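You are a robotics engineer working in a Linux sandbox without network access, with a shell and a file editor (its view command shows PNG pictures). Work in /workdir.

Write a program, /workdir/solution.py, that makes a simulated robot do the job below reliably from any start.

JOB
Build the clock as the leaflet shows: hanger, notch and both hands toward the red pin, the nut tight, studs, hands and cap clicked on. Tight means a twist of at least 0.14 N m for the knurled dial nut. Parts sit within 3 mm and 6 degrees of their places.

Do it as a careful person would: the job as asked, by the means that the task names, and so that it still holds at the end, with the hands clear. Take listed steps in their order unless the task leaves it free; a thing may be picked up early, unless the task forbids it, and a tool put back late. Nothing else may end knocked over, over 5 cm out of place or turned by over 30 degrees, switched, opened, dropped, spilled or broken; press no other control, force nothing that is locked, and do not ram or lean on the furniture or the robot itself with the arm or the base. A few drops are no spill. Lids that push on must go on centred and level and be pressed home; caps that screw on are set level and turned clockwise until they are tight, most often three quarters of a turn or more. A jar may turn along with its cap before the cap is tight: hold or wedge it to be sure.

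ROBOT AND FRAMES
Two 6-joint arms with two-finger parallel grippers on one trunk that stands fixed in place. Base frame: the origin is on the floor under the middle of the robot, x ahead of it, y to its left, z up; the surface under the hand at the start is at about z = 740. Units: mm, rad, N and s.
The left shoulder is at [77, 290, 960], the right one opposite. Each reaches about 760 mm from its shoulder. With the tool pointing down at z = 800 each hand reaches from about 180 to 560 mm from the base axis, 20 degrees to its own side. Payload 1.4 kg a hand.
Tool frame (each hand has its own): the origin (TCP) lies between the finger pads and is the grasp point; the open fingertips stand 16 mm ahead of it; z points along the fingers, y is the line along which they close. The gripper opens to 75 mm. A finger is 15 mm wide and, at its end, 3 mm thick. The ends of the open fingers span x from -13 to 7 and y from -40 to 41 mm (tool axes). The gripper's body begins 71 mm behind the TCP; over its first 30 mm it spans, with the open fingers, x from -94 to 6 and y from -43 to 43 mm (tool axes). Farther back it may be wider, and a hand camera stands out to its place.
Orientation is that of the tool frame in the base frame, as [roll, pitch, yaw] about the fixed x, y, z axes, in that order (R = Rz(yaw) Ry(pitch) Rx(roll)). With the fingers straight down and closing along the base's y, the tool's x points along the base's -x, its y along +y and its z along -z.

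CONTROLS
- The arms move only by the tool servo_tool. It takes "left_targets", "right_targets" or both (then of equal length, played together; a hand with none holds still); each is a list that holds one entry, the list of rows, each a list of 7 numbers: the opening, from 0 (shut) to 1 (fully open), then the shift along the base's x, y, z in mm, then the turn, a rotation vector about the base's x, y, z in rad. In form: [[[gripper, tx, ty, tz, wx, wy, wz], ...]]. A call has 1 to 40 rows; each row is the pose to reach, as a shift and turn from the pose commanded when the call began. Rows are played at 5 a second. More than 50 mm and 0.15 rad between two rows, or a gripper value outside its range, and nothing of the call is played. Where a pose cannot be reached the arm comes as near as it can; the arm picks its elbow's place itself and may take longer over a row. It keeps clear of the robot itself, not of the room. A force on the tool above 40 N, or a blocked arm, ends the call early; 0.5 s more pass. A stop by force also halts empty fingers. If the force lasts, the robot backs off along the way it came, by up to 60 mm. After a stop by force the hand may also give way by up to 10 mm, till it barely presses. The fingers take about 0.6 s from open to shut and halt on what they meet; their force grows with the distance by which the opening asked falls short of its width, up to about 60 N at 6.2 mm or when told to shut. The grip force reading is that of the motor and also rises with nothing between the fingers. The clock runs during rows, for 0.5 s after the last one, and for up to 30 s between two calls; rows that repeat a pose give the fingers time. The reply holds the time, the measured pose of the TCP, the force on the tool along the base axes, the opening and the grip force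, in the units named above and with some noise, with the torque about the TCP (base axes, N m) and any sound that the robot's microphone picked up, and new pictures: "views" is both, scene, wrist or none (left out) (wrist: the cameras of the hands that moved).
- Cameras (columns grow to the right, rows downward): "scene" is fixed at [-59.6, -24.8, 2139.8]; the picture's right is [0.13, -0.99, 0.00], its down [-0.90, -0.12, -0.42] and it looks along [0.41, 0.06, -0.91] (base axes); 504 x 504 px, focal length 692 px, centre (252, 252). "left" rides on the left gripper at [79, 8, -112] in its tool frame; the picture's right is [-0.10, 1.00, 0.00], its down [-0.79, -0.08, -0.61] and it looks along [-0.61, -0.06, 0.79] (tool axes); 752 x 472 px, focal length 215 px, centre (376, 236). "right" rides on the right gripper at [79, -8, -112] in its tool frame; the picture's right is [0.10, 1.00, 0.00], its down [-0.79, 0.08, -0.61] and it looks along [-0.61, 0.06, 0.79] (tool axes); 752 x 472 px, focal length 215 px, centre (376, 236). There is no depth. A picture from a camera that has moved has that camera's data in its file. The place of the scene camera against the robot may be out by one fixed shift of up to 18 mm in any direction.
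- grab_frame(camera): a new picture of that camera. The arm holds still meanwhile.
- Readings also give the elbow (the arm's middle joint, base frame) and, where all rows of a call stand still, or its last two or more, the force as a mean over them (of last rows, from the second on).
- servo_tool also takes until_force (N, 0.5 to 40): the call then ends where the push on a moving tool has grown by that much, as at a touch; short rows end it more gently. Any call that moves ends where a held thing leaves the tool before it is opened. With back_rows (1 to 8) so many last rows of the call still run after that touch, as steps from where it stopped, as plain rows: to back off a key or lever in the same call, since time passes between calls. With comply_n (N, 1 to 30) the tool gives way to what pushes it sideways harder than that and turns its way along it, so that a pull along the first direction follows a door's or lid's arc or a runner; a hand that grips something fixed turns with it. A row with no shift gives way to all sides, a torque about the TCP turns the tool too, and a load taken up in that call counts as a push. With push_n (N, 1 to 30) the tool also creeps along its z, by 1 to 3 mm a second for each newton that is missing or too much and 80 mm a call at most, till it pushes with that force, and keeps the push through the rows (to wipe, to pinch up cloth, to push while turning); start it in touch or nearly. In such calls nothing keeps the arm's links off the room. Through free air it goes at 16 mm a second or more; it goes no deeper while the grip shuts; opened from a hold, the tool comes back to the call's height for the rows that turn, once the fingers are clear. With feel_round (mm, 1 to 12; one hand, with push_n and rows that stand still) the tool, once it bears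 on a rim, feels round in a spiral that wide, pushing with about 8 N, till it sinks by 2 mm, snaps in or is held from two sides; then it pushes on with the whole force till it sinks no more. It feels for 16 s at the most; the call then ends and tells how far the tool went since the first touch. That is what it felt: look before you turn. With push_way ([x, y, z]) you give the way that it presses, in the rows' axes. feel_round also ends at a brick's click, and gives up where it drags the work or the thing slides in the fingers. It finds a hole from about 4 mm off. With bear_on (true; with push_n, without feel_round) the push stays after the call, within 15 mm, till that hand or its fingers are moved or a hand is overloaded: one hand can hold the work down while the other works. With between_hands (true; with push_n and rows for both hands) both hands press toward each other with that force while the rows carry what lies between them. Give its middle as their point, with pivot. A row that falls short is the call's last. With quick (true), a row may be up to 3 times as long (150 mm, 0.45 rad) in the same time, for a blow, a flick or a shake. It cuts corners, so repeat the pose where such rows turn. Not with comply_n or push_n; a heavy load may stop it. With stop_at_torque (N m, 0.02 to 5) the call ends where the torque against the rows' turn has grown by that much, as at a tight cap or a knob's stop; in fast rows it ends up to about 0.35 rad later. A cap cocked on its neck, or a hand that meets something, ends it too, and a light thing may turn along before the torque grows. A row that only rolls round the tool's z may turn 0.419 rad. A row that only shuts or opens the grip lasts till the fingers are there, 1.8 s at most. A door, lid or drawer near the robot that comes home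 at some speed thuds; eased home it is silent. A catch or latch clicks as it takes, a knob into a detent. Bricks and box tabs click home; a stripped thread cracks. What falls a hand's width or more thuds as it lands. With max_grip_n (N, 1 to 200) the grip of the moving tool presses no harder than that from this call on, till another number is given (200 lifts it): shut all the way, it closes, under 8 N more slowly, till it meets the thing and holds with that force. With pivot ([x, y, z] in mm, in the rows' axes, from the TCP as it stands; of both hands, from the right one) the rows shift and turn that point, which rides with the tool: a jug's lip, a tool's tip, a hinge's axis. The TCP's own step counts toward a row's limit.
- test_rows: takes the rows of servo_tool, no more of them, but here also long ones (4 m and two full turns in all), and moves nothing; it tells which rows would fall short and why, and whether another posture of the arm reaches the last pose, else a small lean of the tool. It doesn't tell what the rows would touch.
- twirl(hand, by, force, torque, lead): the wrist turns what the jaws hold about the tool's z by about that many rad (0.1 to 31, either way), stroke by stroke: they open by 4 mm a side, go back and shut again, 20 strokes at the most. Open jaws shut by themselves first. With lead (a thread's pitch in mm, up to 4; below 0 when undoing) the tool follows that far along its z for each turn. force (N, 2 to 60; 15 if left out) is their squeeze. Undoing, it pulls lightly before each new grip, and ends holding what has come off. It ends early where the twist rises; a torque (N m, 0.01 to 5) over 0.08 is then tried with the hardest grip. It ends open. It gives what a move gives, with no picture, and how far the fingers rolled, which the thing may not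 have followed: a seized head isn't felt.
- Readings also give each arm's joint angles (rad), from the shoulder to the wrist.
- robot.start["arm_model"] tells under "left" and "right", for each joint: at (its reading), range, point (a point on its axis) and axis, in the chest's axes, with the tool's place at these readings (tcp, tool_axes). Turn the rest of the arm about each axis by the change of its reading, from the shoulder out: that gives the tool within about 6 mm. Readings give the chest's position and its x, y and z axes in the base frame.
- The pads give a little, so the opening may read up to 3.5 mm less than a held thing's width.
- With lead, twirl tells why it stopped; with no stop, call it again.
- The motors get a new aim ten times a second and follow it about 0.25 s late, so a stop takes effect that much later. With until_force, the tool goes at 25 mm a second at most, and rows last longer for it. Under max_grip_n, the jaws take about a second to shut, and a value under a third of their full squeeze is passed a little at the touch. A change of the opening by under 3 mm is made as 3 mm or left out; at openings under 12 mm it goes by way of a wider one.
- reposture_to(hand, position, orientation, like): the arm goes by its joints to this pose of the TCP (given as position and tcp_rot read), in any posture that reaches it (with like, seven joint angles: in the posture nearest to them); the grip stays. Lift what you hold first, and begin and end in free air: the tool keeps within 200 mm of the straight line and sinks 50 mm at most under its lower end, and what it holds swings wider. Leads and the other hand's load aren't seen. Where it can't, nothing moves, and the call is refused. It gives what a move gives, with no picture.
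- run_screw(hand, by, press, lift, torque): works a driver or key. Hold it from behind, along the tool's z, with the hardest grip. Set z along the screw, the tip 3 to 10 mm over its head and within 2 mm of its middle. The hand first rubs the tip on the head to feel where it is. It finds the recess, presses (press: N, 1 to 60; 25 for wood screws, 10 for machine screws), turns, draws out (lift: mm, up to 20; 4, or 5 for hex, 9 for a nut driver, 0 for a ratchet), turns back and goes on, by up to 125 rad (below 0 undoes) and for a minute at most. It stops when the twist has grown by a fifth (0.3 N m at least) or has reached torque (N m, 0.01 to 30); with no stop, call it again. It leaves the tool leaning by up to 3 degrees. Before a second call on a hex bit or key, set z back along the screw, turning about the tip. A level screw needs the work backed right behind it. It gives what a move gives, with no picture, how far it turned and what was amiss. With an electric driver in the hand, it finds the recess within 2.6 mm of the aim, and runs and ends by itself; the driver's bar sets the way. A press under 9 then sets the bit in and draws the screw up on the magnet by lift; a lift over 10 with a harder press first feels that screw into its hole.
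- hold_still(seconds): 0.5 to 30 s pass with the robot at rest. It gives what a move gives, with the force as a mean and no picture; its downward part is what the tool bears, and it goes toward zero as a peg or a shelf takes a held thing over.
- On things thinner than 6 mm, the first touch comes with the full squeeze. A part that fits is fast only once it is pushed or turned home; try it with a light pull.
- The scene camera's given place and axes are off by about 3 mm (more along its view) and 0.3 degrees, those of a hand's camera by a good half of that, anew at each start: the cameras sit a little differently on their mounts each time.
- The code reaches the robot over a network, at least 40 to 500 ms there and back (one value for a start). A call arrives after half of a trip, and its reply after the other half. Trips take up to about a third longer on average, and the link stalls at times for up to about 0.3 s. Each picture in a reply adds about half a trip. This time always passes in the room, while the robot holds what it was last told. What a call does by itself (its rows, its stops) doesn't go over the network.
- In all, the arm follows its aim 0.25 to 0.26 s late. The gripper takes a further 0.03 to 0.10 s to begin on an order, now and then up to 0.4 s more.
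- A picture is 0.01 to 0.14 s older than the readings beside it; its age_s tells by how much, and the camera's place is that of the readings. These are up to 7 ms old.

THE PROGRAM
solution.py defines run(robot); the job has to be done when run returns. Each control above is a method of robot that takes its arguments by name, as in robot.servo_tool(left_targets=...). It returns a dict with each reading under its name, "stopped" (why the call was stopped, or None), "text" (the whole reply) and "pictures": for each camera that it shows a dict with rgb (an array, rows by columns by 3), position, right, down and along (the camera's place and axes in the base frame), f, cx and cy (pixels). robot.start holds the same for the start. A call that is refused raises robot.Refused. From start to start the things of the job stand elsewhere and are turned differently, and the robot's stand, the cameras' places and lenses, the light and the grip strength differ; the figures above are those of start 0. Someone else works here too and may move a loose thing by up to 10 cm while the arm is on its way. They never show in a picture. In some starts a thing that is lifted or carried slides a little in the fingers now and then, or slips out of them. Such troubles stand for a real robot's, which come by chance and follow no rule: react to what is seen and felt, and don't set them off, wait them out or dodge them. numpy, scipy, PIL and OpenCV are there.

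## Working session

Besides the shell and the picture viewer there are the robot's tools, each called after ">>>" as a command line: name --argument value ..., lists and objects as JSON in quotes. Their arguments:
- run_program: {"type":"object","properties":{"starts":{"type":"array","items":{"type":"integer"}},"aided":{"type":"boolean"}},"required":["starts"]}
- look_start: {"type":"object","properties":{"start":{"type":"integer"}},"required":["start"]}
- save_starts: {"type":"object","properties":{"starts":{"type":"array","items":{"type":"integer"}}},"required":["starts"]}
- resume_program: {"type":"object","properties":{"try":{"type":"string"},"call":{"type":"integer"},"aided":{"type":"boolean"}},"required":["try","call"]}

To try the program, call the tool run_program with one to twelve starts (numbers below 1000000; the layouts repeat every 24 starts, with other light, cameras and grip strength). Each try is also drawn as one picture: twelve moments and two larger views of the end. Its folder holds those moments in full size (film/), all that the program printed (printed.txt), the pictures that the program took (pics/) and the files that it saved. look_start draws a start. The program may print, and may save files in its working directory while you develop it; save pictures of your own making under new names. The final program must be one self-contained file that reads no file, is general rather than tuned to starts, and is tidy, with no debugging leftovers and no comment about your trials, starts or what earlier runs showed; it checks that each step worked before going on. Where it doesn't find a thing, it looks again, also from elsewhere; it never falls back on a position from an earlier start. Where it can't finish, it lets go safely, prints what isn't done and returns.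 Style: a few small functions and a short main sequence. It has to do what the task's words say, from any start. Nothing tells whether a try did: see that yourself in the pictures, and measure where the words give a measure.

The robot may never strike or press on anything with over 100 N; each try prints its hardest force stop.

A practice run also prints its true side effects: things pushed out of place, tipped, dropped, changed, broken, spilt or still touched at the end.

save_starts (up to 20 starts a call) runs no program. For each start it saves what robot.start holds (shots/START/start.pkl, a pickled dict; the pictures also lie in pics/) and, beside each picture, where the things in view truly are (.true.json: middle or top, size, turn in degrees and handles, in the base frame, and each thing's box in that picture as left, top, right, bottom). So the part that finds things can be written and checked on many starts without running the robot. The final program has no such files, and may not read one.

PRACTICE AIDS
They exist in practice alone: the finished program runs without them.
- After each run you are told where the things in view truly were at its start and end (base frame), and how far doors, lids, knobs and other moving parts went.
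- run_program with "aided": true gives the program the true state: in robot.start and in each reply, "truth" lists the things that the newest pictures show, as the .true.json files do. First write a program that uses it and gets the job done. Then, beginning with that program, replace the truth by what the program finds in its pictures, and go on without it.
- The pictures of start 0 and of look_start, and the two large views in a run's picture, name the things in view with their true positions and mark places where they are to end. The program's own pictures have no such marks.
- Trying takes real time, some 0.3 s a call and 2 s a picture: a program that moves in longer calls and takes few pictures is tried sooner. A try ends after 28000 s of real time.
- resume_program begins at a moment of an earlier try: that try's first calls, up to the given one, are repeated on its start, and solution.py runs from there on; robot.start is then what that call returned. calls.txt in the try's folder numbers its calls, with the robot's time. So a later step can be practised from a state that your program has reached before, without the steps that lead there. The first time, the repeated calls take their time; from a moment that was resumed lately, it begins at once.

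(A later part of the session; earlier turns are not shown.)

```bash
cd /workdir; cat src/a_geometry.py src/b_arm.py src/c_things.py
```

```text
"""Builds the poured-clock kit on its jig with two soft-jointed arms.

The hand cameras survey the table, which finds the parts and calibrates both
arms against them. Each part is then fetched (by way of a free spot if it lies
awkwardly), felt onto its seat and checked. Lengths are in mm, poses are 4x4
matrices in the table's frame, and angles are degrees except for the joints.
"""
import itertools
from contextlib import suppress

import cv2
import numpy as np
from numpy.linalg import inv, norm
from scipy.cluster.hierarchy import fcluster, linkage
from scipy.spatial import ConvexHull
from scipy.spatial.distance import pdist
from scipy.spatial.transform import Rotation

X, Y, Z = np.eye(3)
TABLE = 740.0


class Trouble(Exception):
    """A step didn't work."""


# ---------------------------------------------------------------- geometry

def frame(shift=(0, 0, 0), turn=(0, 0, 0)):
    """Poses from shifts and rotation vectors; leading axes broadcast."""
    shift, turn = np.broadcast_arrays(np.asarray(shift, float), np.asarray(turn, float))
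    pose = np.zeros(shift.shape[:-1] + (4, 4))
    rotation = Rotation.from_rotvec(turn.reshape(-1, 3).copy()).as_matrix()
    pose[..., :3, :3] = rotation.reshape(shift.shape + (3,))
    pose[..., :3, 3] = shift
    pose[..., 3, 3] = 1
    return pose


def about(axis, degrees):
    return frame(turn=np.multiply.outer(np.radians(degrees), axis))


def place(pose):
    return pose[..., :3, 3]


def turn_of(pose):
    return Rotation.from_matrix(pose[..., :3, :3]).as_rotvec()


def carry(pose, points):
    return points @ np.swapaxes(pose[..., :3, :3], -1, -2) + place(pose)[..., None, :]


def raised(pose, height):
    return frame(np.multiply.outer(height, Z)) @ pose


def heading_of(vector):
    return np.degrees(np.arctan2(vector[..., 1], vector[..., 0]))


def yaw_of(pose):
    return heading_of(pose[..., :3, 0])


def lean_of(pose):
    return np.degrees(np.arccos(np.clip(pose[..., 2, 2], -1, 1)))


def wrapped(degrees):
    return (degrees + 180) % 360 - 180


def attitude(heading, tilt, roll=0):
    """The tool pointing down, then tilted forward toward a heading."""
    return about(Z, heading) @ about(Y, 180 - np.asarray(tilt)) @ about(Z, roll)


def aimed(spot, turn, point):
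    """The tool's pose with that attitude which puts its own point on a spot."""
    return frame(spot) @ turn @ frame(-np.asarray(point, float))


def disc(diameter, low, high, x=0, y=0):
    angle = np.linspace(0, 2 * np.pi, 16 if diameter < 40 else 64, endpoint=False)
    rim = np.c_[np.cos(angle), np.sin(angle)] * diameter / 2 + (x, y)
    return np.array([(*point, z) for z in (low, high) for point in rim])


def box(*spans):
    return np.array(list(itertools.product(*spans)), float)


# -------------------------------------------------------------- kinematics

AXES = np.array([Z, Y, Y, Y, Z, X])
LINKS = frame([(20, 0, 0), (0, 0, 264), (245, 0, 60), (74, 0, 0), (0, 0, 0), (166.3, 0, -44)])
FLANGE = about(Y, 90)
LOWEST = np.array([-1.9, -1.4, -1.4, -1.48, -1.45, -2.0])
HIGHEST = np.array([1.9, 1.95, 1.3, 1.48, 1.45, 2.0])
WEIGHTS = ((1, (0, 0, 132), 11.8), (2, (122, 0, 60), 8.8), (3, (50, 0, 20), 4.4),
           (4, (30, 0, 0), 3.9), (5, (60, 0, 0), 5.9))    # link, centre, N
STIFFNESS = np.array([80, 80, 80, 10, 10, 10.0])          # N m / rad
FRICTION = np.array([3, 7, 5, 4, 3, 3]) / 1000            # rad by which a joint trails
PLAY = np.array([2.1, 0, 0, 0, 1.0, 0]) / 1000            # rad by which a link trails its motor


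def chain(q):
    """The six joints' frames and the tool's pose, from the arm's root."""
    turns, pose, joints = frame(turn=q[..., None] * AXES), np.eye(4), []
    for j in range(6):
        joints.append(pose @ turns[..., j, :, :])
        pose = joints[-1] @ LINKS[j]
    return joints, pose @ FLANGE


def joints_for(pose):
    """Inverse of chain; also gives the room to spare, below 0 if the pose is too far off or
    brings the wrist too near to the trunk."""
    flange = pose @ inv(FLANGE)
    wrist = place(flange @ inv(LINKS[5]))
    swing = np.arctan2(wrist[..., 1], wrist[..., 0])
    m = about(Z, -np.degrees(swing)) @ flange
    pitch = np.arctan2(-m[..., 2, 0], m[..., 0, 0])
    out = np.hypot(wrist[..., 0], wrist[..., 1]) - 20 - 74 * np.cos(pitch)
    up = wrist[..., 2] + 74 * np.sin(pitch)
    upper, fore, span = 264, np.hypot(245, 60), np.hypot(out, up)
    bend = np.arccos(np.clip((span ** 2 - upper ** 2 - fore ** 2) / (2 * upper * fore), -1, .995))
    shoulder = np.arctan2(out, up) - np.arctan2(fore * np.sin(bend), upper + fore * np.cos(bend))
    elbow = bend - np.arctan2(245, 60)
    q = np.stack([swing, shoulder, elbow, pitch - shoulder - elbow,
                  np.arcsin(np.clip(m[..., 1, 0], -1, 1)),
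                  np.arctan2(-m[..., 1, 2], m[..., 1, 1])], -1)
    from_trunk = np.hypot(np.maximum((out + 20) * np.cos(swing) - 90, 0), np.maximum(up + 60, 0))
    return q, np.minimum(upper + fore - span, 2 * (from_trunk - 66))


def jacobian(q, point=(0, 0, 0)):
    """How far a point of the tool moves for each joint's turn: (..., 6, 3), mm / rad."""
    joints, tool = chain(q)
    spot = place(tool @ frame(point))
    return np.stack([np.cross(joint[..., :3, :3] @ axis, spot - place(joint))
                     for joint, axis in zip(joints, AXES)], -2)


def gravity_torques(q):
    joints, _ = chain(q)
    torques = np.zeros(q.shape)
    for link, centre, weight in WEIGHTS:
        spot = place(joints[link] @ frame(centre))
        for j in range(1, link + 1):
            lever = np.cross(joints[j][..., :3, :3] @ AXES[j], spot - place(joints[j]))
            torques[..., j] -= weight * lever[..., 2] / 1000
    return torques


# ------------------------------------------------------------------ the arms

# What is off in an arm, as (usual value, spread): its root's shift and lean, its joints' zeros
# and their sag per N m, and its camera's shift and turn on the hand.
ROOT_SHIFT, ROOT_LEAN, ZEROS, SAG, CAMERA_SHIFT, CAMERA_TURN = (
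    slice(0, 3), slice(3, 6), slice(6, 12), slice(12, 18), slice(18, 21), slice(21, 24))
USUAL, SPREAD = np.array(
    [(0, 10), (0, 8), (0, 6), (0, .008), (0, .018), (0, .001)]
    + [(0, .008), (0, .008), (0, .012), (0, .04), (0, .04), (0, .04)]
    + [(0, 1e-4), (.0005, .0005), (.003, .0015), (.009, .007), (.028, .014), (0, 1e-4)]
    + [(0, .4)] * 3 + [(0, .003)] * 3).T
CLEAR = 860                             # a height above everything on the table but the leaflet
HAND = np.r_[box((-94, 6), (-44, 44), (-64,)), box((0,), (-40, 40), (16,)), box((95,), (0,), (-112, -96))]


def pose_read(reply, name):
    turn = Rotation.from_euler("xyz", reply[name + "_tcp_rot"]).as_rotvec()
    return frame(reply[name + "_position"], turn)


def camera_read(picture):
    axes = np.transpose([picture[key] for key in ("right", "down", "along")])
    return frame(picture["position"], Rotation.from_matrix(axes).as_rotvec())


class Arm:
    """One arm with its calibration. Its poses are true ones, its joints as the motors read.
    It is steered by the pose of what it holds, or is about to take: hold, in the tool's frame."""

    def __init__(self, robot, name):
        self.robot, self.name = robot, name
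        self.side = 1 if name == "left" else -1
        self.root = frame((60, 300 * self.side, 960))
        self.errors, self.table_tone = USUAL.copy(), None
        self.mount = inv(pose_read(robot.start, name)) @ camera_read(robot.start["pictures"][name])
        self.q = self.joints_read(robot.start)
        self.slack = self.lead = self.droop = np.zeros(6)
        self.note(robot.start)
        self.aim, self.aim_known, self.gap = self.q, False, min(self.opening, 75)
        self.hold, self.load, self.parked = np.eye(4), None, False

    def joints_read(self, reply):
        return joints_for(inv(self.root) @ pose_read(reply, self.name))[0]

    def note(self, reply):
        q = self.joints_read(reply)
        self.slack = np.clip(self.slack + q - self.q, -PLAY, PLAY)
        self.q, self.reply = q, reply
        self.opening, self.twist = reply[self.name + "_opening"], reply[self.name + "_torque"][2]

    def true_pose(self, q, errors=None):
        e = self.errors if errors is None else errors
        tool = chain(q + e[ZEROS] + e[SAG] * gravity_torques(q))[1]
        return self.root @ frame(e[ROOT_SHIFT], e[ROOT_LEAN]) @ tool

    def eye(self, errors=None):
        e = self.errors if errors is None else errors
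        return frame(e[CAMERA_SHIFT], e[CAMERA_TURN]) @ self.mount

    @property
    def tool(self):
        return self.true_pose(self.q - self.slack)

    @property
    def held(self):
        return self.tool @ self.hold

    def solve(self, tool):
        """The joints that come nearest to a pose of the tool, and the room to spare there."""
        e = self.errors
        q, spare = joints_for(inv(self.root @ frame(e[ROOT_SHIFT], e[ROOT_LEAN])) @ tool)
        q = q - e[ZEROS] - e[SAG] * gravity_torques(q - e[ZEROS])
        spare = np.minimum(spare, 400 * np.minimum(q - LOWEST, HIGHEST - q).min(-1))
        return np.clip(q, LOWEST, HIGHEST), spare

    def posture(self, pose):
        return self.solve(pose @ inv(self.hold))[0]

    def rows(self, path):
        poses, start = chain(np.array(path))[1], chain(self.aim)[1]
        moves = np.c_[place(poses) - place(start), turn_of(poses @ inv(start))].tolist()
        return {self.name + "_targets": [[[self.gap / 75, *move] for move in moves]]}

    def can_follow(self, path):
        return "every row is in reach" in self.robot.test_rows(**self.rows(path))["text"]

    def play(self, path, **options):
        """Runs through aims for the joints, a row each."""
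        self.heard, self.parked = "", False
        for first in range(0, len(path), 40):
            part = path[first:first + 40]
            self.note(self.robot.servo_tool(**self.rows(part), **options))
            self.heard += str(self.reply.get("heard", ""))
            self.aim = part[-1]
            if self.reply["stopped"] or "out of reach" in self.reply["text"]:
                self.aim, self.aim_known = self.q, False
                raise Trouble(f"the {self.name} arm stopped: {self.reply['stopped'] or 'out of reach'}")

    def glide(self, *aims, step=30, rest=2, **options):
        """Moves by the joints through aims, at about step mm a row."""
        path, last = [], self.aim
        for aim in aims:
            poses = chain(np.linspace(last, aim, 9))[1]
            length = norm(np.diff(place(poses), axis=0), axis=1).sum()
            angle = norm(turn_of(poses[1:] @ inv(poses[:-1])), axis=1).sum()
            bend = abs(aim - last)[2]
            count = int(max(length / step, angle / min(.14, step / 100), bend / min(.06, step / 150))) + 1
            path += list(np.linspace(last, aim, count + 1)[1:])
            last = aim
        self.play(path + [last] * rest, **options)

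    def move(self, *postures, **options):
        """Moves through postures, aiming ahead by what friction and load hold back."""
        aims, last = [], self.aim - self.lead - self.droop
        for posture in postures:
            self.lead = np.clip(self.lead + 3 * (posture - last), -FRICTION - PLAY, FRICTION + PLAY)
            aims.append(posture + self.lead + self.droop)
            last = posture
        self.glide(*aims, **options)

    def column(self, tool):
        """Postures straight up from a pose of the tool to where nothing is in the way."""
        return self.solve(raised(tool, np.linspace(0, max(CLEAR + 25 - tool[2, 3], 0), 6)))[0]

    def rise(self):
        """Goes straight up into free air; there an aim that was lost by a stop is set anew."""
        if self.tool[2, 3] < CLEAR + 15:
            self.move(*self.column(self.tool)[1:], step=15, rest=0 if self.aim_known else 2)
        if not self.aim_known:
            pose = self.root @ chain(np.clip(self.q, LOWEST, HIGHEST))[1]
            with suppress(self.robot.Refused):
                self.note(self.robot.reposture_to(
                    hand=self.name, position=place(pose).tolist(),
                    orientation=Rotation.from_matrix(pose[:3, :3]).as_euler("xyz").tolist()))
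                self.aim, self.aim_known = joints_for(inv(self.root) @ pose)[0], True

    def route(self, tool):
        """Postures that lead from free air across and down to a pose of the tool."""
        down = self.column(tool)[::-1] if tool[2, 3] < CLEAR + 15 else self.solve(tool[None])[0]
        across = np.linspace(self.aim, down[0], 7)[1:-1]
        points = HAND if self.load is None else np.r_[HAND, self.load.corners(self.hold)]
        lowest = carry(self.true_pose(across), points)[..., 2].min(1)
        across[:, 1] -= np.maximum(CLEAR - 15 - lowest, 0) / 400
        return np.r_[across, down]

    def travel(self, pose):
        self.rise()
        self.move(*self.route(pose @ inv(self.hold)), rest=3)

    def trim(self, joints=1):
        """From now on, aims ahead by what these joints are now short of their posture."""
        self.droop = (self.aim - self.lead - self.q + self.slack) * joints

    def sink(self, pose, height, give=5, nudges=np.zeros((1, 6)), via=()):
        """Comes down to a height over a pose, and on till it is there or held up; gives the
        height that is left. At the first stop the joints go through the nudges."""
        while True:
            self.move(*via, *self.posture(raised(pose, height)) + nudges, step=3)
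            left = self.held[2, 3] - pose[2, 3]
            if left < .7 or left - height > give:
                return left
            height, nudges, via = height - np.clip(.75 * left, 1, 6), nudges[-1:], ()

    def pressing(self, force):
        """The aim that presses straight down from here, through the joints' springiness."""
        return self.q - jacobian(self.q, place(self.hold)) @ Z * force / 1000 / STIFFNESS

    def press(self, force):
        self.glide(self.pressing(force), step=15)

    def push(self, force):
        """Presses for a moment, and eases off again."""
        way = np.linspace(self.q, self.pressing(force), 8)
        self.play([*way, *[way[-1]] * 3, *way[::-1], way[0]])

    def set_gap(self, gap, force=200):
        self.gap = gap
        self.play([self.aim] * 3, max_grip_n=force)


# ------------------------------------------------------------------ the things

def rounded(corners, cut):
    inward = np.sign(corners.mean(0) - corners) * cut
    return np.concatenate([corners + inward * (1 - axis) for axis in (X, Y, Z)])


def blade(*widths):
    return np.array([(x, side * width / 2, z) for x, width in widths
                     for side in (1, -1) for z in (0, 1.5)])


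# Convex pieces with their colours. The origin is under a thing's axis; x points to the red pin.
STUD_HOLES = 66.2 * np.array([Y, X, -X, -Y])
SHAPES = {
    "jig": [("wood", rounded(box((-60, 100), (-60, 60), (0, 30)), .8)),
            ("red", disc(7.5, 30, 57.2, 88.7))]
    + [("wood", disc(14, 30, 48.7, x, y)) for x in (-48.2, 48.2) for y in (-48.2, 48.2)],
    "dial": [("teal", disc(180, 0, 6)), ("red", box((78, 82), (-7, 7), (6, 6))),
             ("white", disc(20.5, 6, 6))] + [("white", disc(18.4, 6, 6, *h[:2])) for h in STUD_HOLES],
    "movement": [("black", rounded(box((-28, 28), (-28, 28), (0, 16)), 2)),
                 ("white", np.r_[box((15.5,), (-10, 10), (16, 16.6)), disc(20, 16, 16.6, 40.4)]),
                 ("brass", disc(8, 16, 36)), (None, disc(5, 36, 58.5))],
    "rubber washer": [("red", disc(24, 0, 2.8))],
    "brass washer": [("brass", disc(21.8, 0, 1.6))],
    "nut": [("brass", disc(21, .6, 8.4))],
    "stud": [("grey", disc(13.8, 5, 14)), ("grey", disc(5, 0, 5))],
    "hour hand": [("black", disc(13.8, 0, 7.8)), ("black", blade((7, 5.5), (29, 10.5), (45, .5)))],
    "minute hand": [("orange", disc(13.8, 0, 8)), ("orange", blade((7, 5.5), (44, 7.5), (71, .5)))],
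    "cap": [("brass", np.r_[disc(13, 0, 8.4), disc(7, 11, 11)])],
    "rack": [("wood", box((-14, 14), (-95, 95), (0, 14)))],
    "rail": [("wood", box((-3.8, 3.8), (-49.5, 49.5), (0, 12.3)))],
    "cup": [(None, disc(92, 0, 52))],
    "mark": [],
}
ROUND = ("rubber washer", "brass washer", "nut", "stud", "cap")


class Thing:
    def __init__(self, name, pose=None, pieces=None):
        self.name, self.pose, self.pieces = name, pose, pieces or SHAPES[name]
        self.last_seen, self.has_fallen = np.array([450, 0, TABLE]), False

    @property
    def is_round(self):
        return self.name in ROUND and abs(self.pose[2, 2]) > .99

    @property
    def floor(self):
        """The height of the top that it lies on."""
        lowest = self.corners()[:, 2].min()
        return lowest if lowest > TABLE + 12 else TABLE

    def lose(self, spot, has_fallen=False):
        """Notes that it has to be looked for, beginning at a spot."""
        self.pose, self.last_seen = None, spot
        self.has_fallen |= has_fallen

    def corners(self, pose=None):
        points = np.concatenate([corners for _, corners in self.pieces])
        return carry(self.pose if pose is None else pose, points)


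# A finger's sections as (z, least x, most x, thickness).
FINGER = ((16.3, -4, 3.5, 2.4), (14.9, -5.5, 5.7, 2.6), (-3, -20.3, 6, 5.6), (-10, -29, 6.5, 8),
          (-30, -50, 6.5, 21), (-52, -94, 6.5, 27), (-68, -94, 6.5, 27))


def fingers(gap, sections):
    one = np.concatenate([box((low, high), (0, thick), (z,)) for z, low, high, thick in sections])
    return [("black", (one + gap / 2 * Y) * (1, side, 1)) for side in (1, -1)]


def gripper(gap):
    body = [("black", box((-94, 5), (-44, 44), (-88, -64))), ("black", disc(62, -200, -88, -44))]
    return body + [piece for pair in zip(FINGER, FINGER[1:]) for piece in fingers(gap, pair)]
```

```bash
cd /workdir; cat src/d_vision.py src/f_planning.py
```

```text
# ---------------------------------------------------------------------- seeing

# Ranges of log(red / green), log(blue / green) and log brightness, each against the table's.
COLOURS = {
    "table": ((-.08, -.08, -2), (.08, .08, 1)),
    "teal": ((-3, .03, -3), (-.12, 2, 1)),
    "wood": ((.22, -.33, -2), (.55, -.08, 1)),
    "white": ((.09, .02, -.4), (.3, .3, 2)),
    "grey": ((.08, .01, -1.1), (.3, .3, 2)),
    "black": ((.06, .02, -4), (.35, .35, -.3)),
    "brass": ((.08, -3, -3), (.57, -.33, 2)),
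    "orange": ((.57, -3, -3), (2, -.25, 2)),
    "shiny orange": ((.48, -.25, -.35), (.85, .02, 2)),
    "red": ((.55, -.25, -3), (3, .2, 2)),
}
LABEL = {name: 2 << k for k, name in enumerate(COLOURS)}
LABEL["orange"] |= LABEL["shiny orange"]
UNSEEN = 1
CELL = 2.0
MAP_LOW, MAP_SIZE = np.array([100.0, -700.0]), (400, 700)
CELLS = np.moveaxis(np.indices(MAP_SIZE), 0, -1) * CELL + MAP_LOW


def sample(image, pixels, outside=0, smooth=False):
    flat = pixels.reshape(-1, pixels.shape[-2], 2).astype(np.float32)
    values = cv2.remap(image, flat, None, cv2.INTER_LINEAR if smooth else cv2.INTER_NEAREST,
                       borderValue=outside)
    return values.reshape(pixels.shape[:-1] + image.shape[2:])


def hull_of(pixels):
    return cv2.convexHull(pixels.astype(np.float32), returnPoints=False)[:, 0]


class View:
    """A hand camera's picture, sorted into colours."""

    def __init__(self, arm, picture):
        self.arm, self.q, self.gap = arm, arm.q - arm.slack, arm.opening
        self.rgb, self.focus = picture["rgb"], picture["f"]
        self.middle = np.array([picture["cx"], picture["cy"]]) - .5
        self.aim_camera()
        light = np.log(cv2.GaussianBlur(self.rgb.astype(np.float32), (0, 0), .7) + 4)
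        red, green, blue = np.moveaxis(light, 2, 0)
        tone = np.dstack([red - green, blue - green, light.mean(2)])
        if arm.table_tone is None:
            pixels = np.argwhere(green[:200] > 0)[::20]
            arm.table_tone = np.median(tone[tuple(pixels[on_bench(
                self.cast(pixels[:, ::-1], TABLE))].T)], 0)
        self.labels = np.zeros(green.shape, np.uint16)
        for name, limits in COLOURS.items():
            self.labels[cv2.inRange(tone - arm.table_tone, *limits) > 0] |= LABEL[name]
        around = cv2.morphologyEx(tone[..., 2], cv2.MORPH_CLOSE, np.ones((31, 31)))
        dark = tone[..., 2] < np.maximum(around - .5, arm.table_tone[2] - 1.15)
        self.labels[dark & (self.labels <= LABEL["table"])] |= LABEL["black"]

    def blank_gripper(self):
        self.aim_camera()
        self.labels[self.cover(gripper(self.gap), self.tool, 5)] = UNSEEN
        return self

    def allow_for_glare(self, thing):
        """Takes whatever isn't table, where a thing should be, to be either that or the table."""
        odd = self.labels & (UNSEEN | LABEL["table"]) == 0
        for piece in thing.pieces:
            self.labels[odd & self.cover([piece], thing.pose, 11)] |= LABEL.get(piece[0], 0) | LABEL["table"]

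    def aim_camera(self):
        self.tool = self.arm.true_pose(self.q)
        self.camera = self.tool @ self.arm.eye()

    def project(self, points, camera=None):
        seen = carry(inv(self.camera if camera is None else camera), points)
        return seen[..., :2] / np.maximum(seen[..., 2:], 1) * self.focus + self.middle

    def rays(self, pixels):
        return np.c_[(pixels - self.middle) / self.focus, np.ones(len(pixels))] @ self.camera[:3, :3].T

    def cast(self, pixels, height):
        rays = self.rays(pixels)
        return place(self.camera) + rays * (
            (height - self.camera[2, 3]) / np.minimum(rays[:, 2], -1e-3))[:, None]

    def cover(self, pieces, pose, margin):
        mask = np.zeros(self.rgb.shape[:2], np.uint8)
        for _, corners in pieces:
            pixels = np.clip(self.project(carry(pose, corners)), -5000, 5000)
            cv2.fillConvexPoly(mask, pixels[hull_of(pixels)].round().astype(np.int32), 1)
        return cv2.dilate(mask, np.ones((margin, margin))) > 0

    def worth(self, points):
        """How well it shows places: about 1 from close by, 0 from far off or at a grazing angle."""
        way = place(self.camera) - points
        distance = norm(way, axis=-1)
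        return (distance < 520) * (way[..., 2] > .25 * distance) / (1 + (distance / 250) ** 3)

    def shows(self, spot):
        """The same for one spot, which may be out of sight."""
        return self.worth(spot) * (sample(self.labels, self.project(spot[None]), UNSEEN)[0] != UNSEEN)


def on_bench(points):
    return (abs(points[..., 0] - 500) < 300) & (abs(points[..., 1]) < 620)


def outline(view, pieces, pose):
    """Points along the outline of a thing's pieces, with their colours and normals in a view."""
    found, shapes = [], []
    for colour, corners in pieces:
        pixels = view.project(carry(pose, corners))
        start = hull_of(pixels)
        end = np.roll(start, -1)
        lengths = np.maximum(norm(pixels[end] - pixels[start], axis=1), 1e-6)
        normals = (pixels[end] - pixels[start])[:, ::-1] * (1, -1) / lengths[:, None]
        shapes.append((colour, normals, (pixels[start] * normals).sum(1)))
        if colour and 8 < lengths.sum() < 2500:
            count = int(np.clip(lengths.sum() / 2.5, 8, 24 + lengths.sum() / 20))
            along = np.interp((np.arange(count) + .5) / count * lengths.sum(),
                              np.r_[0, lengths.cumsum()], np.arange(len(start) + 1))
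            k = along.astype(int)
            points = corners[start[k]] + (along - k)[:, None] * (corners[end[k]] - corners[start[k]])
            found.append(np.c_[points, normals[k], np.full(count, LABEL[colour])])
    found = np.concatenate(found + [np.zeros((0, 6))])
    beside = view.project(carry(pose, found[:, :3])) + found[:, 3:5]
    for colour, normals, limits in shapes:
        keep = (found[:, 5] != LABEL.get(colour)) | ((beside @ normals.T - limits).max(1) > 0)
        found, beside = found[keep], beside[keep]
    return found[:, :3], found[:, 3:5], found[:, 5].astype(int)


def edges(view, thing, reach):
    """Looks across a thing's outline for its colour's edge. Gives the outline's points and
    normals, the pixels where the edge is (nan if nowhere), and which of them are in sight."""
    points, normals, colours = outline(view, thing.pieces, thing.pose)
    pixels = view.project(carry(thing.pose, points))
    if not len(points):
        return points, normals, pixels, np.zeros(0, bool)
    steps = np.arange(-reach - 2, reach + 2.1, .5)
    across = pixels[:, None] + steps[:, None] * normals[:, None]
    labels = sample(view.labels, across, UNSEEN)
    shade = sample(view.rgb, across, smooth=True).astype(float)
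    slope = norm(shade[:, 3:] - shade[:, :-3], axis=2)
    slope = slope[:, 1:] + slope[:, :-1]
    inside, free = labels & colours[:, None] > 0, labels != UNSEEN
    outside = free & (~inside | (labels & LABEL["table"] > 0))
    is_edge = ((inside[:, :-8] | inside[:, 2:-6]) & outside[:, 8:] & free[:, 4:-4]
               & (slope[:, 2:-2] >= np.maximum(slope[:, 1:-3], slope[:, 3:-1]).clip(16)))
    best = (is_edge * slope[:, 2:-2] / (1 + (steps[4:-4] / reach) ** 2)).argmax(1)
    rows = np.arange(len(points))
    before, top, after = (slope[rows, best + k] for k in (1, 2, 3))
    offset = steps[best + 4] + .25 * (after - before) / np.maximum(2 * top - before - after, 1e-6)
    offset[~is_edge.any(1)] = np.nan
    return points, normals, pixels + offset[:, None] * normals, free[:, 2 * reach:-2 * reach].all(1)


def adjust(sightings, freedom, noise, arms=()):
    """Moves things (by their freedom: mm and rad along six ways), and calibrates arms, so that
    each sighting (view, thing, points, normals, pixels) comes true."""
    things, count = list(freedom), len(USUAL) * len(arms)
    spreads = np.array([freedom[thing] for thing in things], float)
    spreads[[thing.is_round for thing in things], 5] = 0
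    free, poses = spreads > 0, np.array([thing.pose for thing in things])
    views = list(dict.fromkeys(sighting[0] for sighting in sightings))
    of_view, of_thing = (np.concatenate([np.full(len(s[2]), group.index(s[k])) for s in sightings])
                         for k, group in enumerate((views, things)))
    points, normals, pixels = (np.concatenate([s[k] for s in sightings]) for k in (2, 3, 4))
    own = [[k for k, view in enumerate(views) if view.arm is arm] for arm in arms]

    def state(x):
        moves, cameras = np.zeros(free.shape), np.array([view.camera for view in views])
        moves[free] = x[count:] * spreads[free]
        errors = USUAL + SPREAD * x[:count].reshape(-1, len(USUAL))
        for arm, e, ks in zip(arms, errors, own):
            cameras[ks] = arm.true_pose(np.array([views[k].q for k in ks]), e) @ arm.eye(e)
        moved = frame(turn=moves[:, 3:]) @ poses
        moved[:, :3, 3] = place(poses) + moves[:, :3]
        return errors, cameras, moved

    def misfit(x):
        _, cameras, moved = state(x)
        between = (inv(cameras)[:, None] @ moved)[of_view, of_thing]
        seen = np.einsum("nij,nj->ni", between[:, :3, :3], points) + place(between)
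        return ((views[0].project(seen, np.eye(4)) - pixels) * normals).sum(1) / noise

    x = np.concatenate([(arm.errors - USUAL) / SPREAD for arm in arms] + [np.zeros(free.sum())])
    for step in range(8):
        off = misfit(x)
        if step % 4 == 0:
            slopes = np.array([misfit(x + nudge) - off for nudge in np.eye(len(x)) / 1000]) * 1000
        weighted = slopes / (1 + (off / 1.5) ** 2)
        x -= np.linalg.solve(weighted @ slopes.T + np.eye(len(x)), weighted @ off + x)
    errors, _, moved = state(x)
    for arm, e in zip(arms, errors):
        arm.errors = e
    for thing, pose in zip(things, moved):
        thing.pose = pose


def edge_sightings(views, things, reach):
    found = []
    for thing in things:
        for view in views:
            points, normals, pixels, _ = edges(view, thing, reach)
            good = ~np.isnan(pixels[:, 0])
            if good.sum() > 5 and (len(views) == 1 or view.worth(place(thing.pose))):
                found.append((view, thing, points[good], normals[good], pixels[good]))
    return found


def fit(thing, views, freedom, reaches=(5, 3, 2)):
    """Lays a thing's outline on the views; gives the share of it that then lies on an edge."""
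    for reach in reaches:
        sightings = edge_sightings(views, [thing], reach)
        if not sightings:
            return 0
        adjust(sightings, {thing: freedom}, reach / 4)
    shares = []
    for view in views:
        points, _, pixels, in_sight = edges(view, thing, 2)
        off = norm(view.project(carry(thing.pose, points)) - pixels, axis=1)
        shares.append(np.nansum(np.exp(-off[in_sight] ** 2)) / max(in_sight.sum(), 10))
    return np.mean(sorted(shares)[len(shares) // 3:])


# -------------------------------------------------------------------- planning

# How a part is taken: its width there, the height of the fingertips' middle on it, the squeeze.
GRIPS = {
    "movement": (8, 24, 60), "rubber washer": (24, 4.3, 4), "brass washer": (21.8, 4.3, 15),
    "nut": (21, 6, 60), "stud": (13.8, 9.5, 60), "hour hand": (13.8, 7.5, 60),
    "minute hand": (13.8, 7.5, 60), "cap": (13, 7.8, 60),
}
ROOM = 11                               # by which the fingers open wider than a part
HEADINGS, TILTS = np.arange(0, 360, 10), np.arange(-30, 61, 5)
TURNS = about(Z, HEADINGS)
BALLS = np.array(                       # that fill a hand up to its wrist: centre and radius
    [(0, 0, 8, 10), (-10, 0, -12, 20), (35, 0, -105, 22), (79, 0, -112, 24)]
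    + [(x, side * y, z, 27) for x, y, z in ((-28, 12, -38), (-20, 20, -72), (-68, 20, -72)) for side in (1, -1)]
    + [(-44, 0, -125, 36), (-44, 0, -180, 38)], float)
TRUNK = Thing("trunk", np.eye(4), [(None, box((0, 165), (-400, 400), (0, 905)))])


def fingertip(tilt):
    """The middle of the fingertips' lower corner, in the tool's frame."""
    return np.multiply.outer(np.clip(tilt / 15, -1, 1), 3 * X) + 13.3 * Z


def square_grasps(thing):
    """Poses of the tool in a part's frame that close squarely across its axis, and their costs."""
    heading, tilt = box(HEADINGS, np.arange(-140, 220, 5) if thing.name == "stud" else TILTS).T
    over_blade = thing.name.endswith("hand") * (abs(np.sin(np.radians(heading))) > .4)
    height = GRIPS[thing.name][1] + (thing.name == "stud") * np.clip(9 * np.cos(np.radians(tilt)), -4.5, 4.5)
    return aimed(np.outer(height, Z), attitude(heading, tilt), fingertip(tilt)), 2 * over_blade


def rough_grasps(thing):
    """The same for grasps that only do to bring a part, as it lies, out into the open."""
    width, height, _ = GRIPS[thing.name]
    heading, tilt, roll = box(HEADINGS, TILTS, np.arange(-40, 41, 10)).T
    turns, spot = attitude(heading, tilt, roll), place(thing.pose @ frame(height * Z))
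    dip = abs(turns[:, 2, 1]) * (width + ROOM + 5) / 2
    lift = np.maximum(thing.corners()[:, 2].min() + dip + 4.3 - spot[2], 0)
    return inv(thing.pose) @ raised(aimed(spot, turns, fingertip(tilt)), lift), abs(roll) / 3


def hand_points(width):
    """Points on the hand with its camera, and where its fingers pass as they close on a width."""
    depths, *section = np.array(FINGER[::-1]).T
    ball = box(*[(-1, -.4, .4, 1)] * 3)
    points = [box(np.linspace(-94, 6, 6), np.linspace(-44, 44, 5), (-64, -100)),
              box((-76, -12), (-32, 32), (-140, -200)),
              17 * ball / norm(ball, axis=1)[:, None] + (79, 0, -112)]
    for z in (16.3, 14.9, 11, 6, 0, -7, -15, -25, -37, -52):
        low, high, thick = (np.interp(z, depths, values) for values in section)
        across = np.linspace(width / 2, (width + ROOM) / 2 + thick, 3)
        points.append(box(np.linspace(low, high, 3 if z > -10 else 5), np.r_[across, -across], (z,)))
    return np.concatenate(points)


def sunk(points, tops):
    """How far each set of points reaches into what stands on a map."""
    cells = ((points[..., :2] - MAP_LOW) / CELL).round().astype(int).clip(0, np.subtract(MAP_SIZE, 1))
    return (tops[cells[..., 0], cells[..., 1]] - points[..., 2]).max(-1)


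def effort(arm, tools, width, tops):
    """How awkward each pose of the tool is for an arm, infinite where it won't do."""
    q, spare = arm.solve(tools)
    spare = np.minimum(spare, arm.solve(raised(tools, 20))[1])
    can = np.flatnonzero(spare > 2)
    points = hand_points(width)
    points[points[:, 0] > 60, 1] += 8 * arm.side
    points = carry(tools[can], points)
    tilt = np.degrees(np.arcsin(-tools[can, 2, 0]))
    cost = np.full(len(tools), np.inf)
    cost[can] = 20 / spare[can] + ((tilt - 25) / 25) ** 2 + (q[can, 4:] ** 2).sum(1) / 4
    for margin, penalty in ((2, np.inf), (4, 2), (6, 1), (10, .5)):
        cost[can[sunk(points, widened(tops, margin)) > -1]] += penalty
    return cost


def efforts(arms, thing, grasps, poses, tops, slant, toll=None):
    """The effort of holding a part in each pose, by each arm and grasp whose fingers then close
    along a line with no more than that slant. A toll for the tool's poses may come on top."""
    up = np.einsum("pi,gij->pgj", poses[:, 2, :3], grasps[:, :3, :3])
    which = np.nonzero((abs(up[..., 1]) < slant) & (up[..., 2] < -.49) & (up[..., 0] < .55))
    tools = poses[which[0]] @ grasps[which[1]]
    _, first, same = np.unique((tools.reshape(-1, 16) @ np.sqrt(np.arange(2, 18))).round(4),
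                               return_index=True, return_inverse=True)
    table = np.full((len(poses), len(arms), len(grasps)), np.inf, np.float32)
    for k, arm in enumerate(arms):
        cost = effort(arm, tools[first], GRIPS[thing.name][0], tops)
        if toll:
            cost[cost < np.inf] += toll(arm, tools[first][cost < np.inf])
        table[which[0], k, which[1]] = cost[same]
    return table


def crowding(arm, tools, others):
    """How much each pose of an arm's tool and each one of the other arm's get in each other's way."""
    mine, theirs = (carry(poses, BALLS[:, :3]) for poses in (tools, others))
    gap = np.min([(norm(mine[:, None, None, k] - theirs, axis=-1) - BALLS[:, 3]).min(-1) - radius
                  for k, radius in enumerate(BALLS[:, 3])], 0)
    crossed = arm.side * (mine[:, None, -1, 1] - theirs[:, -1, 1]) < 100
    return np.where(crossed | (gap < 20), np.inf, np.maximum(5 - gap / 10, 0) ** 2)


def free_poses(thing, lying, tops, count):
    """Poses in which a part, lying in one of these ways, fits on free spots before both arms."""
    room = cv2.distanceTransform(np.uint8(tops < TABLE), cv2.DIST_L2, 5) * CELL
    merit = np.minimum(room, 60) - norm(CELLS - (370, 0), axis=-1) / 6 - 100 * (room < 25)
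    poses = []
    for _ in range(count):
        spot = CELLS[np.unravel_index(merit.argmax(), MAP_SIZE)]
        merit[norm(CELLS - spot, axis=-1) < 70] = -np.inf
        poses += [frame((*spot, TABLE)) @ TURNS @ way for way in lying]
    poses = np.concatenate(poses)
    return poses[sunk(thing.corners(poses) * (1, 1, 0) + TABLE * Z, widened(tops, 12)) < 0]


def next_move(arms, thing, goals, tops, toll):
    """The first move of the easiest way to bring a part to one of the goals, if need be by way of
    free spots: (arm, grasp, where to, whether that is a goal), or None."""
    leans = (0, 50, 100, 180) if thing.name == "stud" else ()
    rests = free_poses(thing, [resting(thing, lean) for lean in leans] or [np.eye(4)], tops, 4)
    poses, (grasps, costs) = np.concatenate([goals, rests]), square_grasps(thing)
    now = efforts(arms, thing, grasps, thing.pose[None], tops, .08)
    then = np.concatenate([efforts(arms, thing, grasps, goals, tops, .08, toll),
                           efforts(arms, thing, grasps, rests, tops, .08)])
    left = np.r_[np.zeros(len(goals)), np.full(len(rests), np.inf)]
    for _ in range(3):
        onward = (then + left[:, None, None]).min(0) + costs
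        left[len(goals):] = (then[len(goals):] + onward).min((1, 2)) + 4
    total = now + costs + then + left[:, None, None]
    target, arm, grasp = np.unravel_index(total.argmin(), total.shape)
    if total.min() < np.inf:
        return arms[arm], grasps[grasp], poses[target], target < len(goals)


def move_aside(arms, thing, tops, tops_later):
    """The easiest move that brings a part, as it lies, to a free spot."""
    grasps, costs = rough_grasps(thing)
    now = efforts(arms, thing, grasps, thing.pose[None], tops, 1)[0] + costs
    best = np.argsort(now.min(0))[:30]
    lying = frame(-place(thing.pose) * (1, 1, 0) - thing.corners()[:, 2].min() * Z) @ thing.pose
    rests = free_poses(thing, [lying], tops_later, 3)
    total = now[:, best] + efforts(arms, thing, grasps[best], rests, np.maximum(tops, tops_later), 1)
    target, arm, grasp = np.unravel_index(total.argmin(), total.shape)
    if total.min() < np.inf:
        return arms[arm], grasps[best[grasp]], rests[target], False
```

```bash
cd /workdir; cat src/e_survey.py; cat w/sv.py w/dry.py w/off.py w/ed.py w/l.sh
```

```text
# ------------------------------------------------------- finding and calibrating

FLAT = (6, 6, 0, 0, 0, .15)             # freedom of a thing that stands on something known
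ANY_WAY = (6, 6, 3, .15, .15, .15)
SURE = .85                              # a match that leaves no doubt
MARK_HEIGHTS = {"grey": (749.5, .5), "brass": (744, 2), "red": (741.5, .3)}


def calibrate_mount(arm, views):
    """Finds the camera's true place on the hand from the fingertips in its pictures."""
    shifts = []
    for view in views:
        tips = Thing("fingertips", view.tool, fingers(view.gap, FINGER[:3]))
        if fit(tips, [view], (3, 3, 3, 0, 0, 0), (8, 5, 3, 2)) > .45:
            shifts.append(place(inv(view.tool) @ tips.pose))
    if shifts:
        arm.mount = frame(-np.median(shifts, 0)) @ arm.mount


def marks(view):
    """The small coloured patches that stand alone on the table: (colour, pixel)."""
    for colour in MARK_HEIGHTS:
        _, owner, boxes, _ = cv2.connectedComponentsWithStats(np.uint8(view.labels & LABEL[colour] > 0))
        for k, (x, y, width, height, area) in enumerate(boxes):
            if 20 < area < 1500 and min(x, y) > 5 and x + width < owner.shape[1] - 5:
                window = np.s_[y - 5:y + height + 5, x - 5:x + width + 5]
                rim = (cv2.dilate(np.uint8(owner[window] == k), np.ones((11, 11)))
                       > cv2.dilate(np.uint8(owner[window] == k), np.ones((7, 7))))
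                if np.mean(view.labels[window][rim] & LABEL["table"] > 0) > .8:
                    yield colour, np.array([x + (width - 1) / 2, y + (height - 1) / 2])


def calibrate_roughly(arms, views):
    """Matches the marks among the views, ever more closely, and calibrates the arms on them."""
    seen = [(view, *mark) for view in views for mark in marks(view)]
    for radius in (70, 35, 18, 10, 10):
        spots = [view.cast(pixel[None], MARK_HEIGHTS[colour][0])[0] for view, colour, pixel in seen]
        near = [k for k, spot in enumerate(spots) if on_bench(spot) and seen[k][0].worth(spot)]
        apart = (pdist([spots[k] + 1e3 * LABEL[seen[k][1]] * Z for k in near])
                 + 1e3 * (pdist([[views.index(seen[k][0])] for k in near]) == 0))
        groups = fcluster(linkage(apart, "average"), radius, "distance")
        sightings, freedom = [], {}
        for group in np.flatnonzero(np.bincount(groups) > 2):
            members = np.array(near)[groups == group]
            mark = Thing("mark", frame(np.median([spots[k] for k in members], 0)))
            freedom[mark] = (50, 50, MARK_HEIGHTS[seen[members[0]][1]][1], 0, 0, 0)
            sightings += [(seen[k][0], mark, np.zeros((2, 3)), np.eye(2), [seen[k][2]] * 2)
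                          for k in members]
        adjust(sightings, freedom, radius / 12, arms)
        for view in views:
            view.aim_camera()


def calibrate_finely(arms, views, things):
    for reach in (4, 3, 2):
        adjust(edge_sightings(views, things, reach), dict.fromkeys(things, FLAT), reach / 2, arms)
        for view in views:
            view.aim_camera()


def top_view(views, height, *colours):
    """How well the views show each cell of the map at a height, and how much in each colour."""
    points = np.dstack([CELLS, np.full(MAP_SIZE, height)])
    votes = np.zeros((1 + len(colours),) + MAP_SIZE, np.float32)
    for view in views:
        labels = sample(view.labels, view.project(points), UNSEEN)
        votes += view.worth(points) * [labels != UNSEEN, *(labels & LABEL[c] > 0 for c in colours)]
    return votes


def relief(things):
    """A map of how high the things stand."""
    tops = np.zeros(MAP_SIZE, np.float32)
    pieces = [carry(thing.pose, corners) for thing in things for _, corners in thing.pieces]
    for corners in sorted(pieces, key=lambda corners: corners[:, 2].max()):
        cells = (corners[:, 1::-1] - MAP_LOW[::-1]) / CELL
        cv2.fillConvexPoly(tops, np.int32(cells[hull_of(cells)].round()), corners[:, 2].max())
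    return tops


def widened(tops, margin):
    size = 2 * round(margin / CELL) + 1
    return cv2.dilate(tops, cv2.getStructuringElement(cv2.MORPH_ELLIPSE, (size, size)))


def footprint(things, margin=0):
    return widened(relief(things), margin) > 0


def table_map(views):
    """The cells that the table's top covers."""
    seen, table = top_view(views, TABLE, "table")
    bare = cv2.morphologyEx(np.uint8(table > .6 * seen), cv2.MORPH_OPEN, np.ones((15, 15)))
    return cv2.fillConvexPoly(bare, cv2.convexHull(cv2.findNonZero(bare)), 1) > 0


def leaflet_map(views, jig):
    """The cells under and behind the leaflet, which stands beyond the jig."""
    seen, table, teal = top_view(views, TABLE + 2, "table", "teal")
    covered = (table <= .25 * seen) & (teal <= .5 * seen) & (CELLS[..., 0] > jig.pose[0, 3] + 150)
    covered = cv2.morphologyEx(np.uint8(covered), cv2.MORPH_OPEN, np.ones((9, 31)))
    return np.maximum.accumulate(widened(covered, 4)) > 0


def likely_spots(thing, views, taken, rest):
    """Where the colour of a thing's main piece shows most, other than on cells that are taken."""
    colour, corners = thing.pieces[0]
    height = rest + (corners[:, 2].max() if thing.name in ("jig", "dial") else corners[:, 2].mean())
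    seen, table, own = top_view(views, height, "table", colour)
    share = own / (own + table + .2 * seen + .1) * on_bench(CELLS) * ~taken
    depth, width, _ = np.ptp(corners, axis=0) / CELL
    share = cv2.GaussianBlur(share.astype(np.float32), (0, 0), sigmaX=width / 4, sigmaY=depth / 4)
    peaks = np.argwhere((share > .15) & (share == cv2.dilate(share, np.ones((7, 7)))))
    peaks = peaks[np.argsort(-share[tuple(peaks.T)])][:8 if width < 20 else 3]
    return [(*(CELLS[tuple(peak)] - corners[:, :2].mean(0)), rest) for peak in peaks]


def resting(thing, lean):
    """A stud's pose when it rests on a level top with that lean, its head over the origin."""
    pose = about(Y, lean) @ frame((0, 0, -9))
    return raised(pose, -thing.corners(pose)[:, 2].min())


def stances(thing):
    """The ways in which a thing may rest, as groups of poses about the origin."""
    turns = about(Z, np.arange(0, 360, 6))
    if thing.name in ("movement", "dial", "hour hand", "minute hand"):
        return [turns]
    if thing.pieces[0][0] == "wood":
        return [about(Z, np.arange(-30, 31, 3))]
    if thing.name != "stud":
        return [np.eye(4)[None]]
    upright, flipped, lying, leaning = (resting(thing, lean) for lean in (0, 180, 90, 50))
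    return [upright[None], raised(upright, 9)[None], flipped[None],
            *np.split(turns[::2] @ lying, 6), *np.split(turns[::2] @ leaning, 6)]


def agreement(thing, views, poses):
    """How much of a thing would show its own colours in each of these poses."""
    score = 0
    for colour, corners in thing.pieces:
        if colour:
            inner = carry(poses, corners.mean(0) + .75 * (corners - corners.mean(0)))
            score = score + sum(
                (sample(view.labels, view.project(inner)) & LABEL[colour] > 0).mean(-1) for view in views)
    return score


def normals_seen(view, thing, pixels):
    """The normal of a thing's surface at each pixel, zero where it isn't seen."""
    rays = view.rays(pixels)
    depth, normals = np.full(len(rays), np.inf), np.zeros(rays.shape)
    for _, corners in thing.pieces:
        planes = ConvexHull(carry(thing.pose, corners) - place(view.camera)).equations
        facing = rays @ planes[:, :3].T + 1e-9
        entries = np.where(facing < 0, -planes[:, 3] / facing, 0)
        exits = np.where(facing > 0, -planes[:, 3] / facing, np.inf)
        hit = entries.max(1) < np.minimum(exits.min(1), depth)
        depth[hit], normals[hit] = entries.max(1)[hit], planes[entries.argmax(1)[hit], :3]
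    return normals


def unexplained(view, stud, spot):
    """The share of the light and shade round a spot that a stud's surfaces don't account for."""
    corners = view.project(box((-10, 10), (-10, 10), (-2, 18)) + spot)
    pixels = np.dstack(np.meshgrid(*np.linspace(corners.min(0), corners.max(0), 40).T))
    normals = normals_seen(view, stud, pixels.reshape(-1, 2)).reshape(40, 40, 3)
    terms = np.dstack([normals, normals[..., 2].clip(0), norm(normals, axis=2)])
    terms = cv2.GaussianBlur(terms, (0, 0), max(32 / np.ptp(corners, axis=0).mean(), .3))
    beside = (1 - terms[..., 4:]) * np.dstack([pixels - corners.mean(0), np.ones((40, 40))])
    seen = sample(view.labels, pixels, UNSEEN) != UNSEEN
    terms = np.dstack([terms, beside])[seen]
    shade = np.sqrt(sample(view.rgb, pixels, smooth=True)[seen].mean(1))
    left = shade - terms @ np.linalg.lstsq(terms, shade, rcond=None)[0]
    return (left.var() + .01) / (shade.var() + .01)


def best_views(views, spot, count):
    """The views that show a spot best."""
    return [view for view in sorted(views, key=lambda view: view.shows(spot))[-count:] if view.shows(spot)]


def locate(thing, views, spot, groups, spread):
    """Tries a thing near a spot in each group of stances; gives the best match and its pose.
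    A stud's outline is much the same in any stance, so its shading counts as well."""
    views = best_views(views, np.add(spot, thing.pieces[0][1].mean(0)), 6)
    shifts, results = frame(spot + box(*[np.linspace(-spread, spread, 5)] * 2, (0,))), []
    for group in groups if views else ():
        poses = (shifts[:, None] @ group).reshape(-1, 4, 4)
        trial = Thing(thing.name, poses[np.argmax(agreement(thing, views, poses))])
        match = fit(trial, views, FLAT, (7, 4, 3, 2) if spread > 4 else (4, 3, 2))
        if not results and (match > SURE or match < .15 and thing.name == "stud"):
            return match, trial.pose
        merit = match - .05 * bool(results)
        if thing.name == "stud":
            merit -= np.mean([np.log(unexplained(view, trial, spot)) for view in views])
        results.append((merit, match, trial.pose))
    return max(results, key=lambda result: result[0])[1:] if results else (0, None)
# surveys offline -> w/svN.pkl (Bench), and picture of leaflet maps
exec(open('/workdir/w/base.py').read())
ims=[]
for s in map(int,sys.argv[1:]):
    A,W,T=load(s);b=Bench.__new__(Bench);b.arms=A
    b.jig,b.dial,b.cup,b.rack,b.rail=(Thing(n) for n in("jig","dial","cup","rack","rail"));b.loose,b.built=[Thing(n) for n in PARTS],[];b.leaflet=np.zeros(MAP_SIZE,bool)
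    it=iter(W);own={a:iter([v for v in W if v.arm is a]) for a in A};LOOKS=[LOOKS[0]]*(len(W)//2)
    b.picture_from=lambda a,t,g:next(own[a])
    class Rb:start=dict(pictures=dict(left=dict(rgb=W[0].rgb,f=1,cx=0,cy=0),right=dict(rgb=W[0].rgb,f=1,cx=0,cy=0)))
    b.robot=Rb;t0=time.time();b.survey();del b.picture_from;b.robot=None
    for a in A:a.robot=None;a.reply=None
    c=CELLS[b.leaflet];print(s,'%.0fs'%(time.time()-t0),place(b.jig.pose),'leaflet',c.min(0),c.max(0),[t.name for t in b.loose if t.pose is None],flush=True)
    off=np.array([t for t in T if t['name']=='poured dial'][0]['centre'])-place(b.dial.pose);off[2]=0;bad=[]
    for u in b.loose:
        if u.pose is None:continue
        c=u.corners();c=(c.min(0)+c.max(0))/2 if 'hand' not in u.name else place(u.pose@frame((19.5 if 'hour' in u.name else 32.5,0,4)))
        t=min([t for t in T if u.name in t['name'] and(u.name!='nut' or 1)],key=lambda t:norm(c+off-t['centre']));e=c+off-t['centre']
        if norm(e[:2])>6 and u.name!='movement' or abs(lean_of(u.pose)-t['tilt'])>5 or t['tilt']:bad.append((u.name,e.round().tolist(),round(lean_of(u.pose)),t['tilt']))
    print('   ',bad,CELLS[b.table].min(0),CELLS[b.table].max(0))
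    pickle.dump(b,open(f'/workdir/w/sv{s}.pkl','wb'))
exec(open('/workdir/w/p1.py').read().split("if __name__")[0])
f=lambda T:'%d/%d'%(wrapped(heading_of(T[:3,1])-90),np.degrees(np.arcsin(-T[2,0])))+(' R%d'%np.degrees(np.arcsin(T[2,1])) if abs(T[2,1])>.05 else '')
OUT=[]
def pick(b,a,t,g):
    a.load,a.hold=t,inv(g);T=t.pose@g;tops=b.tops(b.things(t));c=effort(a,T[None],GRIPS[t.name][0],tops)[0]
    OUT.append(f'{a.name[0]}:{t.name[:4]}{t.pose[:2,3].astype(int)}'+(f'L{lean_of(t.pose):.0f}' if lean_of(t.pose)>2 else '')+f' {f(T)} e{c:.1f}')
def put_down(a,p):OUT.append(f'-> {p[:2,3].astype(int)} L{lean_of(p):.0f} {f(p@inv(a.hold))};');a.load.pose=p if abs(lean_of(p)-100)>1 else frame(place(p)*(1,1,0)+740*Z)@about(Z,heading_of(p[:3,2]))@resting(a.load,90);a.load=None
def bench(i):
    if os.path.exists(f"/workdir/w/sv{i}.pkl"):return pickle.load(open(f"/workdir/w/sv{i}.pkl","rb"))
    A,J,D,cup,P,fx=layout(i)
    b=Bench.__new__(Bench);b.arms=A;b.jig,b.dial,b.cup=J,D,cup;b.rack=Thing('rack',J.pose@frame((45,-240.7,0)));b.rail=Thing('rail',J.pose@frame((-65.5,-190.5,0)));b.loose=P;b.table=np.ones(MAP_SIZE,bool);b.built=[];b.leaflet=(CELLS[...,0]>J.pose[0,3]+208)&(abs(CELLS[...,1]-J.pose[1,3])<200)
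    return b
def do(b,name,seats,toll=None,down=0):
    if not any(t.name==name for t in b.loose):return OUT.append("(hidden)")
    n=len(OUT);t=part_named(b,name)
    try:
        a,s=fetch(b,t,seats,toll);OUT.append('=> '+f(s@inv(a.hold))+' |')
        if len(OUT)==n+2 and float(OUT[n].split('e')[-1])<4:del OUT[n:]
    except Trouble as e:OUT.append(f'FAIL {name} {t.pose[:2,3]} |');s=seats[0]
    t.pose=raised(s,-down);b.loose.remove(t);b.built.append(t)
if __name__=='__main__':
  for i in map(int,sys.argv[1:]) if sys.argv[1:] else range(24):
    b=bench(i);OUT.clear();t0=time.time();J=b.jig.pose;clear_round_jig(b);OUT.append('||')
    do(b,'movement',raised(J,30)[None]);do(b,'rubber washer',raised(J,50)@TURNS,down=4);b.dial.pose=D=raised(J,49)
    do(b,'brass washer',raised(D,10)@TURNS,down=4);do(b,'nut',raised(D,11.5)@TURNS,down=-2)
    for hole in STUD_HOLES:
        helps={a:holdings(b,b.other(a),hole) for a in b.arms}
        do(b,'stud',D@frame(hole+Z)@TURNS,lambda a,T:(crowding(a,T,helps[a][0])+helps[a][1]).min(1,initial=np.inf))
    for n,(h,_) in SEATS.items():do(b,n,raised(D,h)@(TURNS if n=='cap' else TURNS[:1]))
    print(i,J[:2,3].astype(int),'%.0fs'%(time.time()-t0),' '.join(OUT),flush=True)
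import sys,glob,types,pickle,numpy as np,cv2
M=types.ModuleType('clk');sys.modules['clk']=M
for f in sorted(glob.glob('/workdir/src/*.py')):exec(compile(open(f).read(),f,'exec'),M.__dict__)
from numpy.linalg import norm,inv
np.set_printoptions(precision=2,suppress=True,linewidth=200)
def load(p):return pickle.load(open('/workdir/runs/'+p,'rb'))[0]
def desc(T):return '%s h%.0f t%.0f r%.0f'%(M.place(T),M.wrapped(M.heading_of(T[:3,1])-90),np.degrees(np.arcsin(-T[2,0])),np.degrees(np.arcsin(T[2,1])))
def view(run,n,b):
    D=pickle.load(open(f'/workdir/runs/{run}/v{n}.pkl','rb'));a=b.arms[D['arm']!='left'];a.q,a.slack,a.opening=D['q'],0,D['gap']
    return M.View(a,dict(rgb=cv2.imdecode(D['rgb'],1),f=D['f'],cx=D['mid'][0]+.5,cy=D['mid'][1]+.5)).blank_gripper()
def sub(f,a,b):
    f='/workdir/src/'+[x for x in __import__('os').listdir('/workdir/src') if x.startswith(f)][0] if len(f)==1 else f
    s=open(f).read();assert s.count(a)==1,(f,a,s.count(a));open(f,'w').write(s.replace(a,b))
def fn(f,name,new):
    """replace a top-level def (or method if new is indented)"""
    import re
    f='/workdir/src/'+[x for x in __import__('os').listdir('/workdir/src') if x.startswith(f)][0]
    s=open(f).read();ind=re.match(r' *',new).group() if new else ''
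    m=re.search(r'^%sdef %s\(.*?(?=^\n*%s\S|\Z)'%(ind,name,' {0,%d}'%len(ind)),s,re.S|re.M);assert m,name
    open(f,'w').write(s[:m.start()]+new+s[m.end():])
#!/bin/bash
# show log of newest run(s): l.sh [pattern]
d=$(ls -d /workdir/runs/${1:-*}* | tail -1); cut -c1-${2:-190} $d/log.txt; date
```

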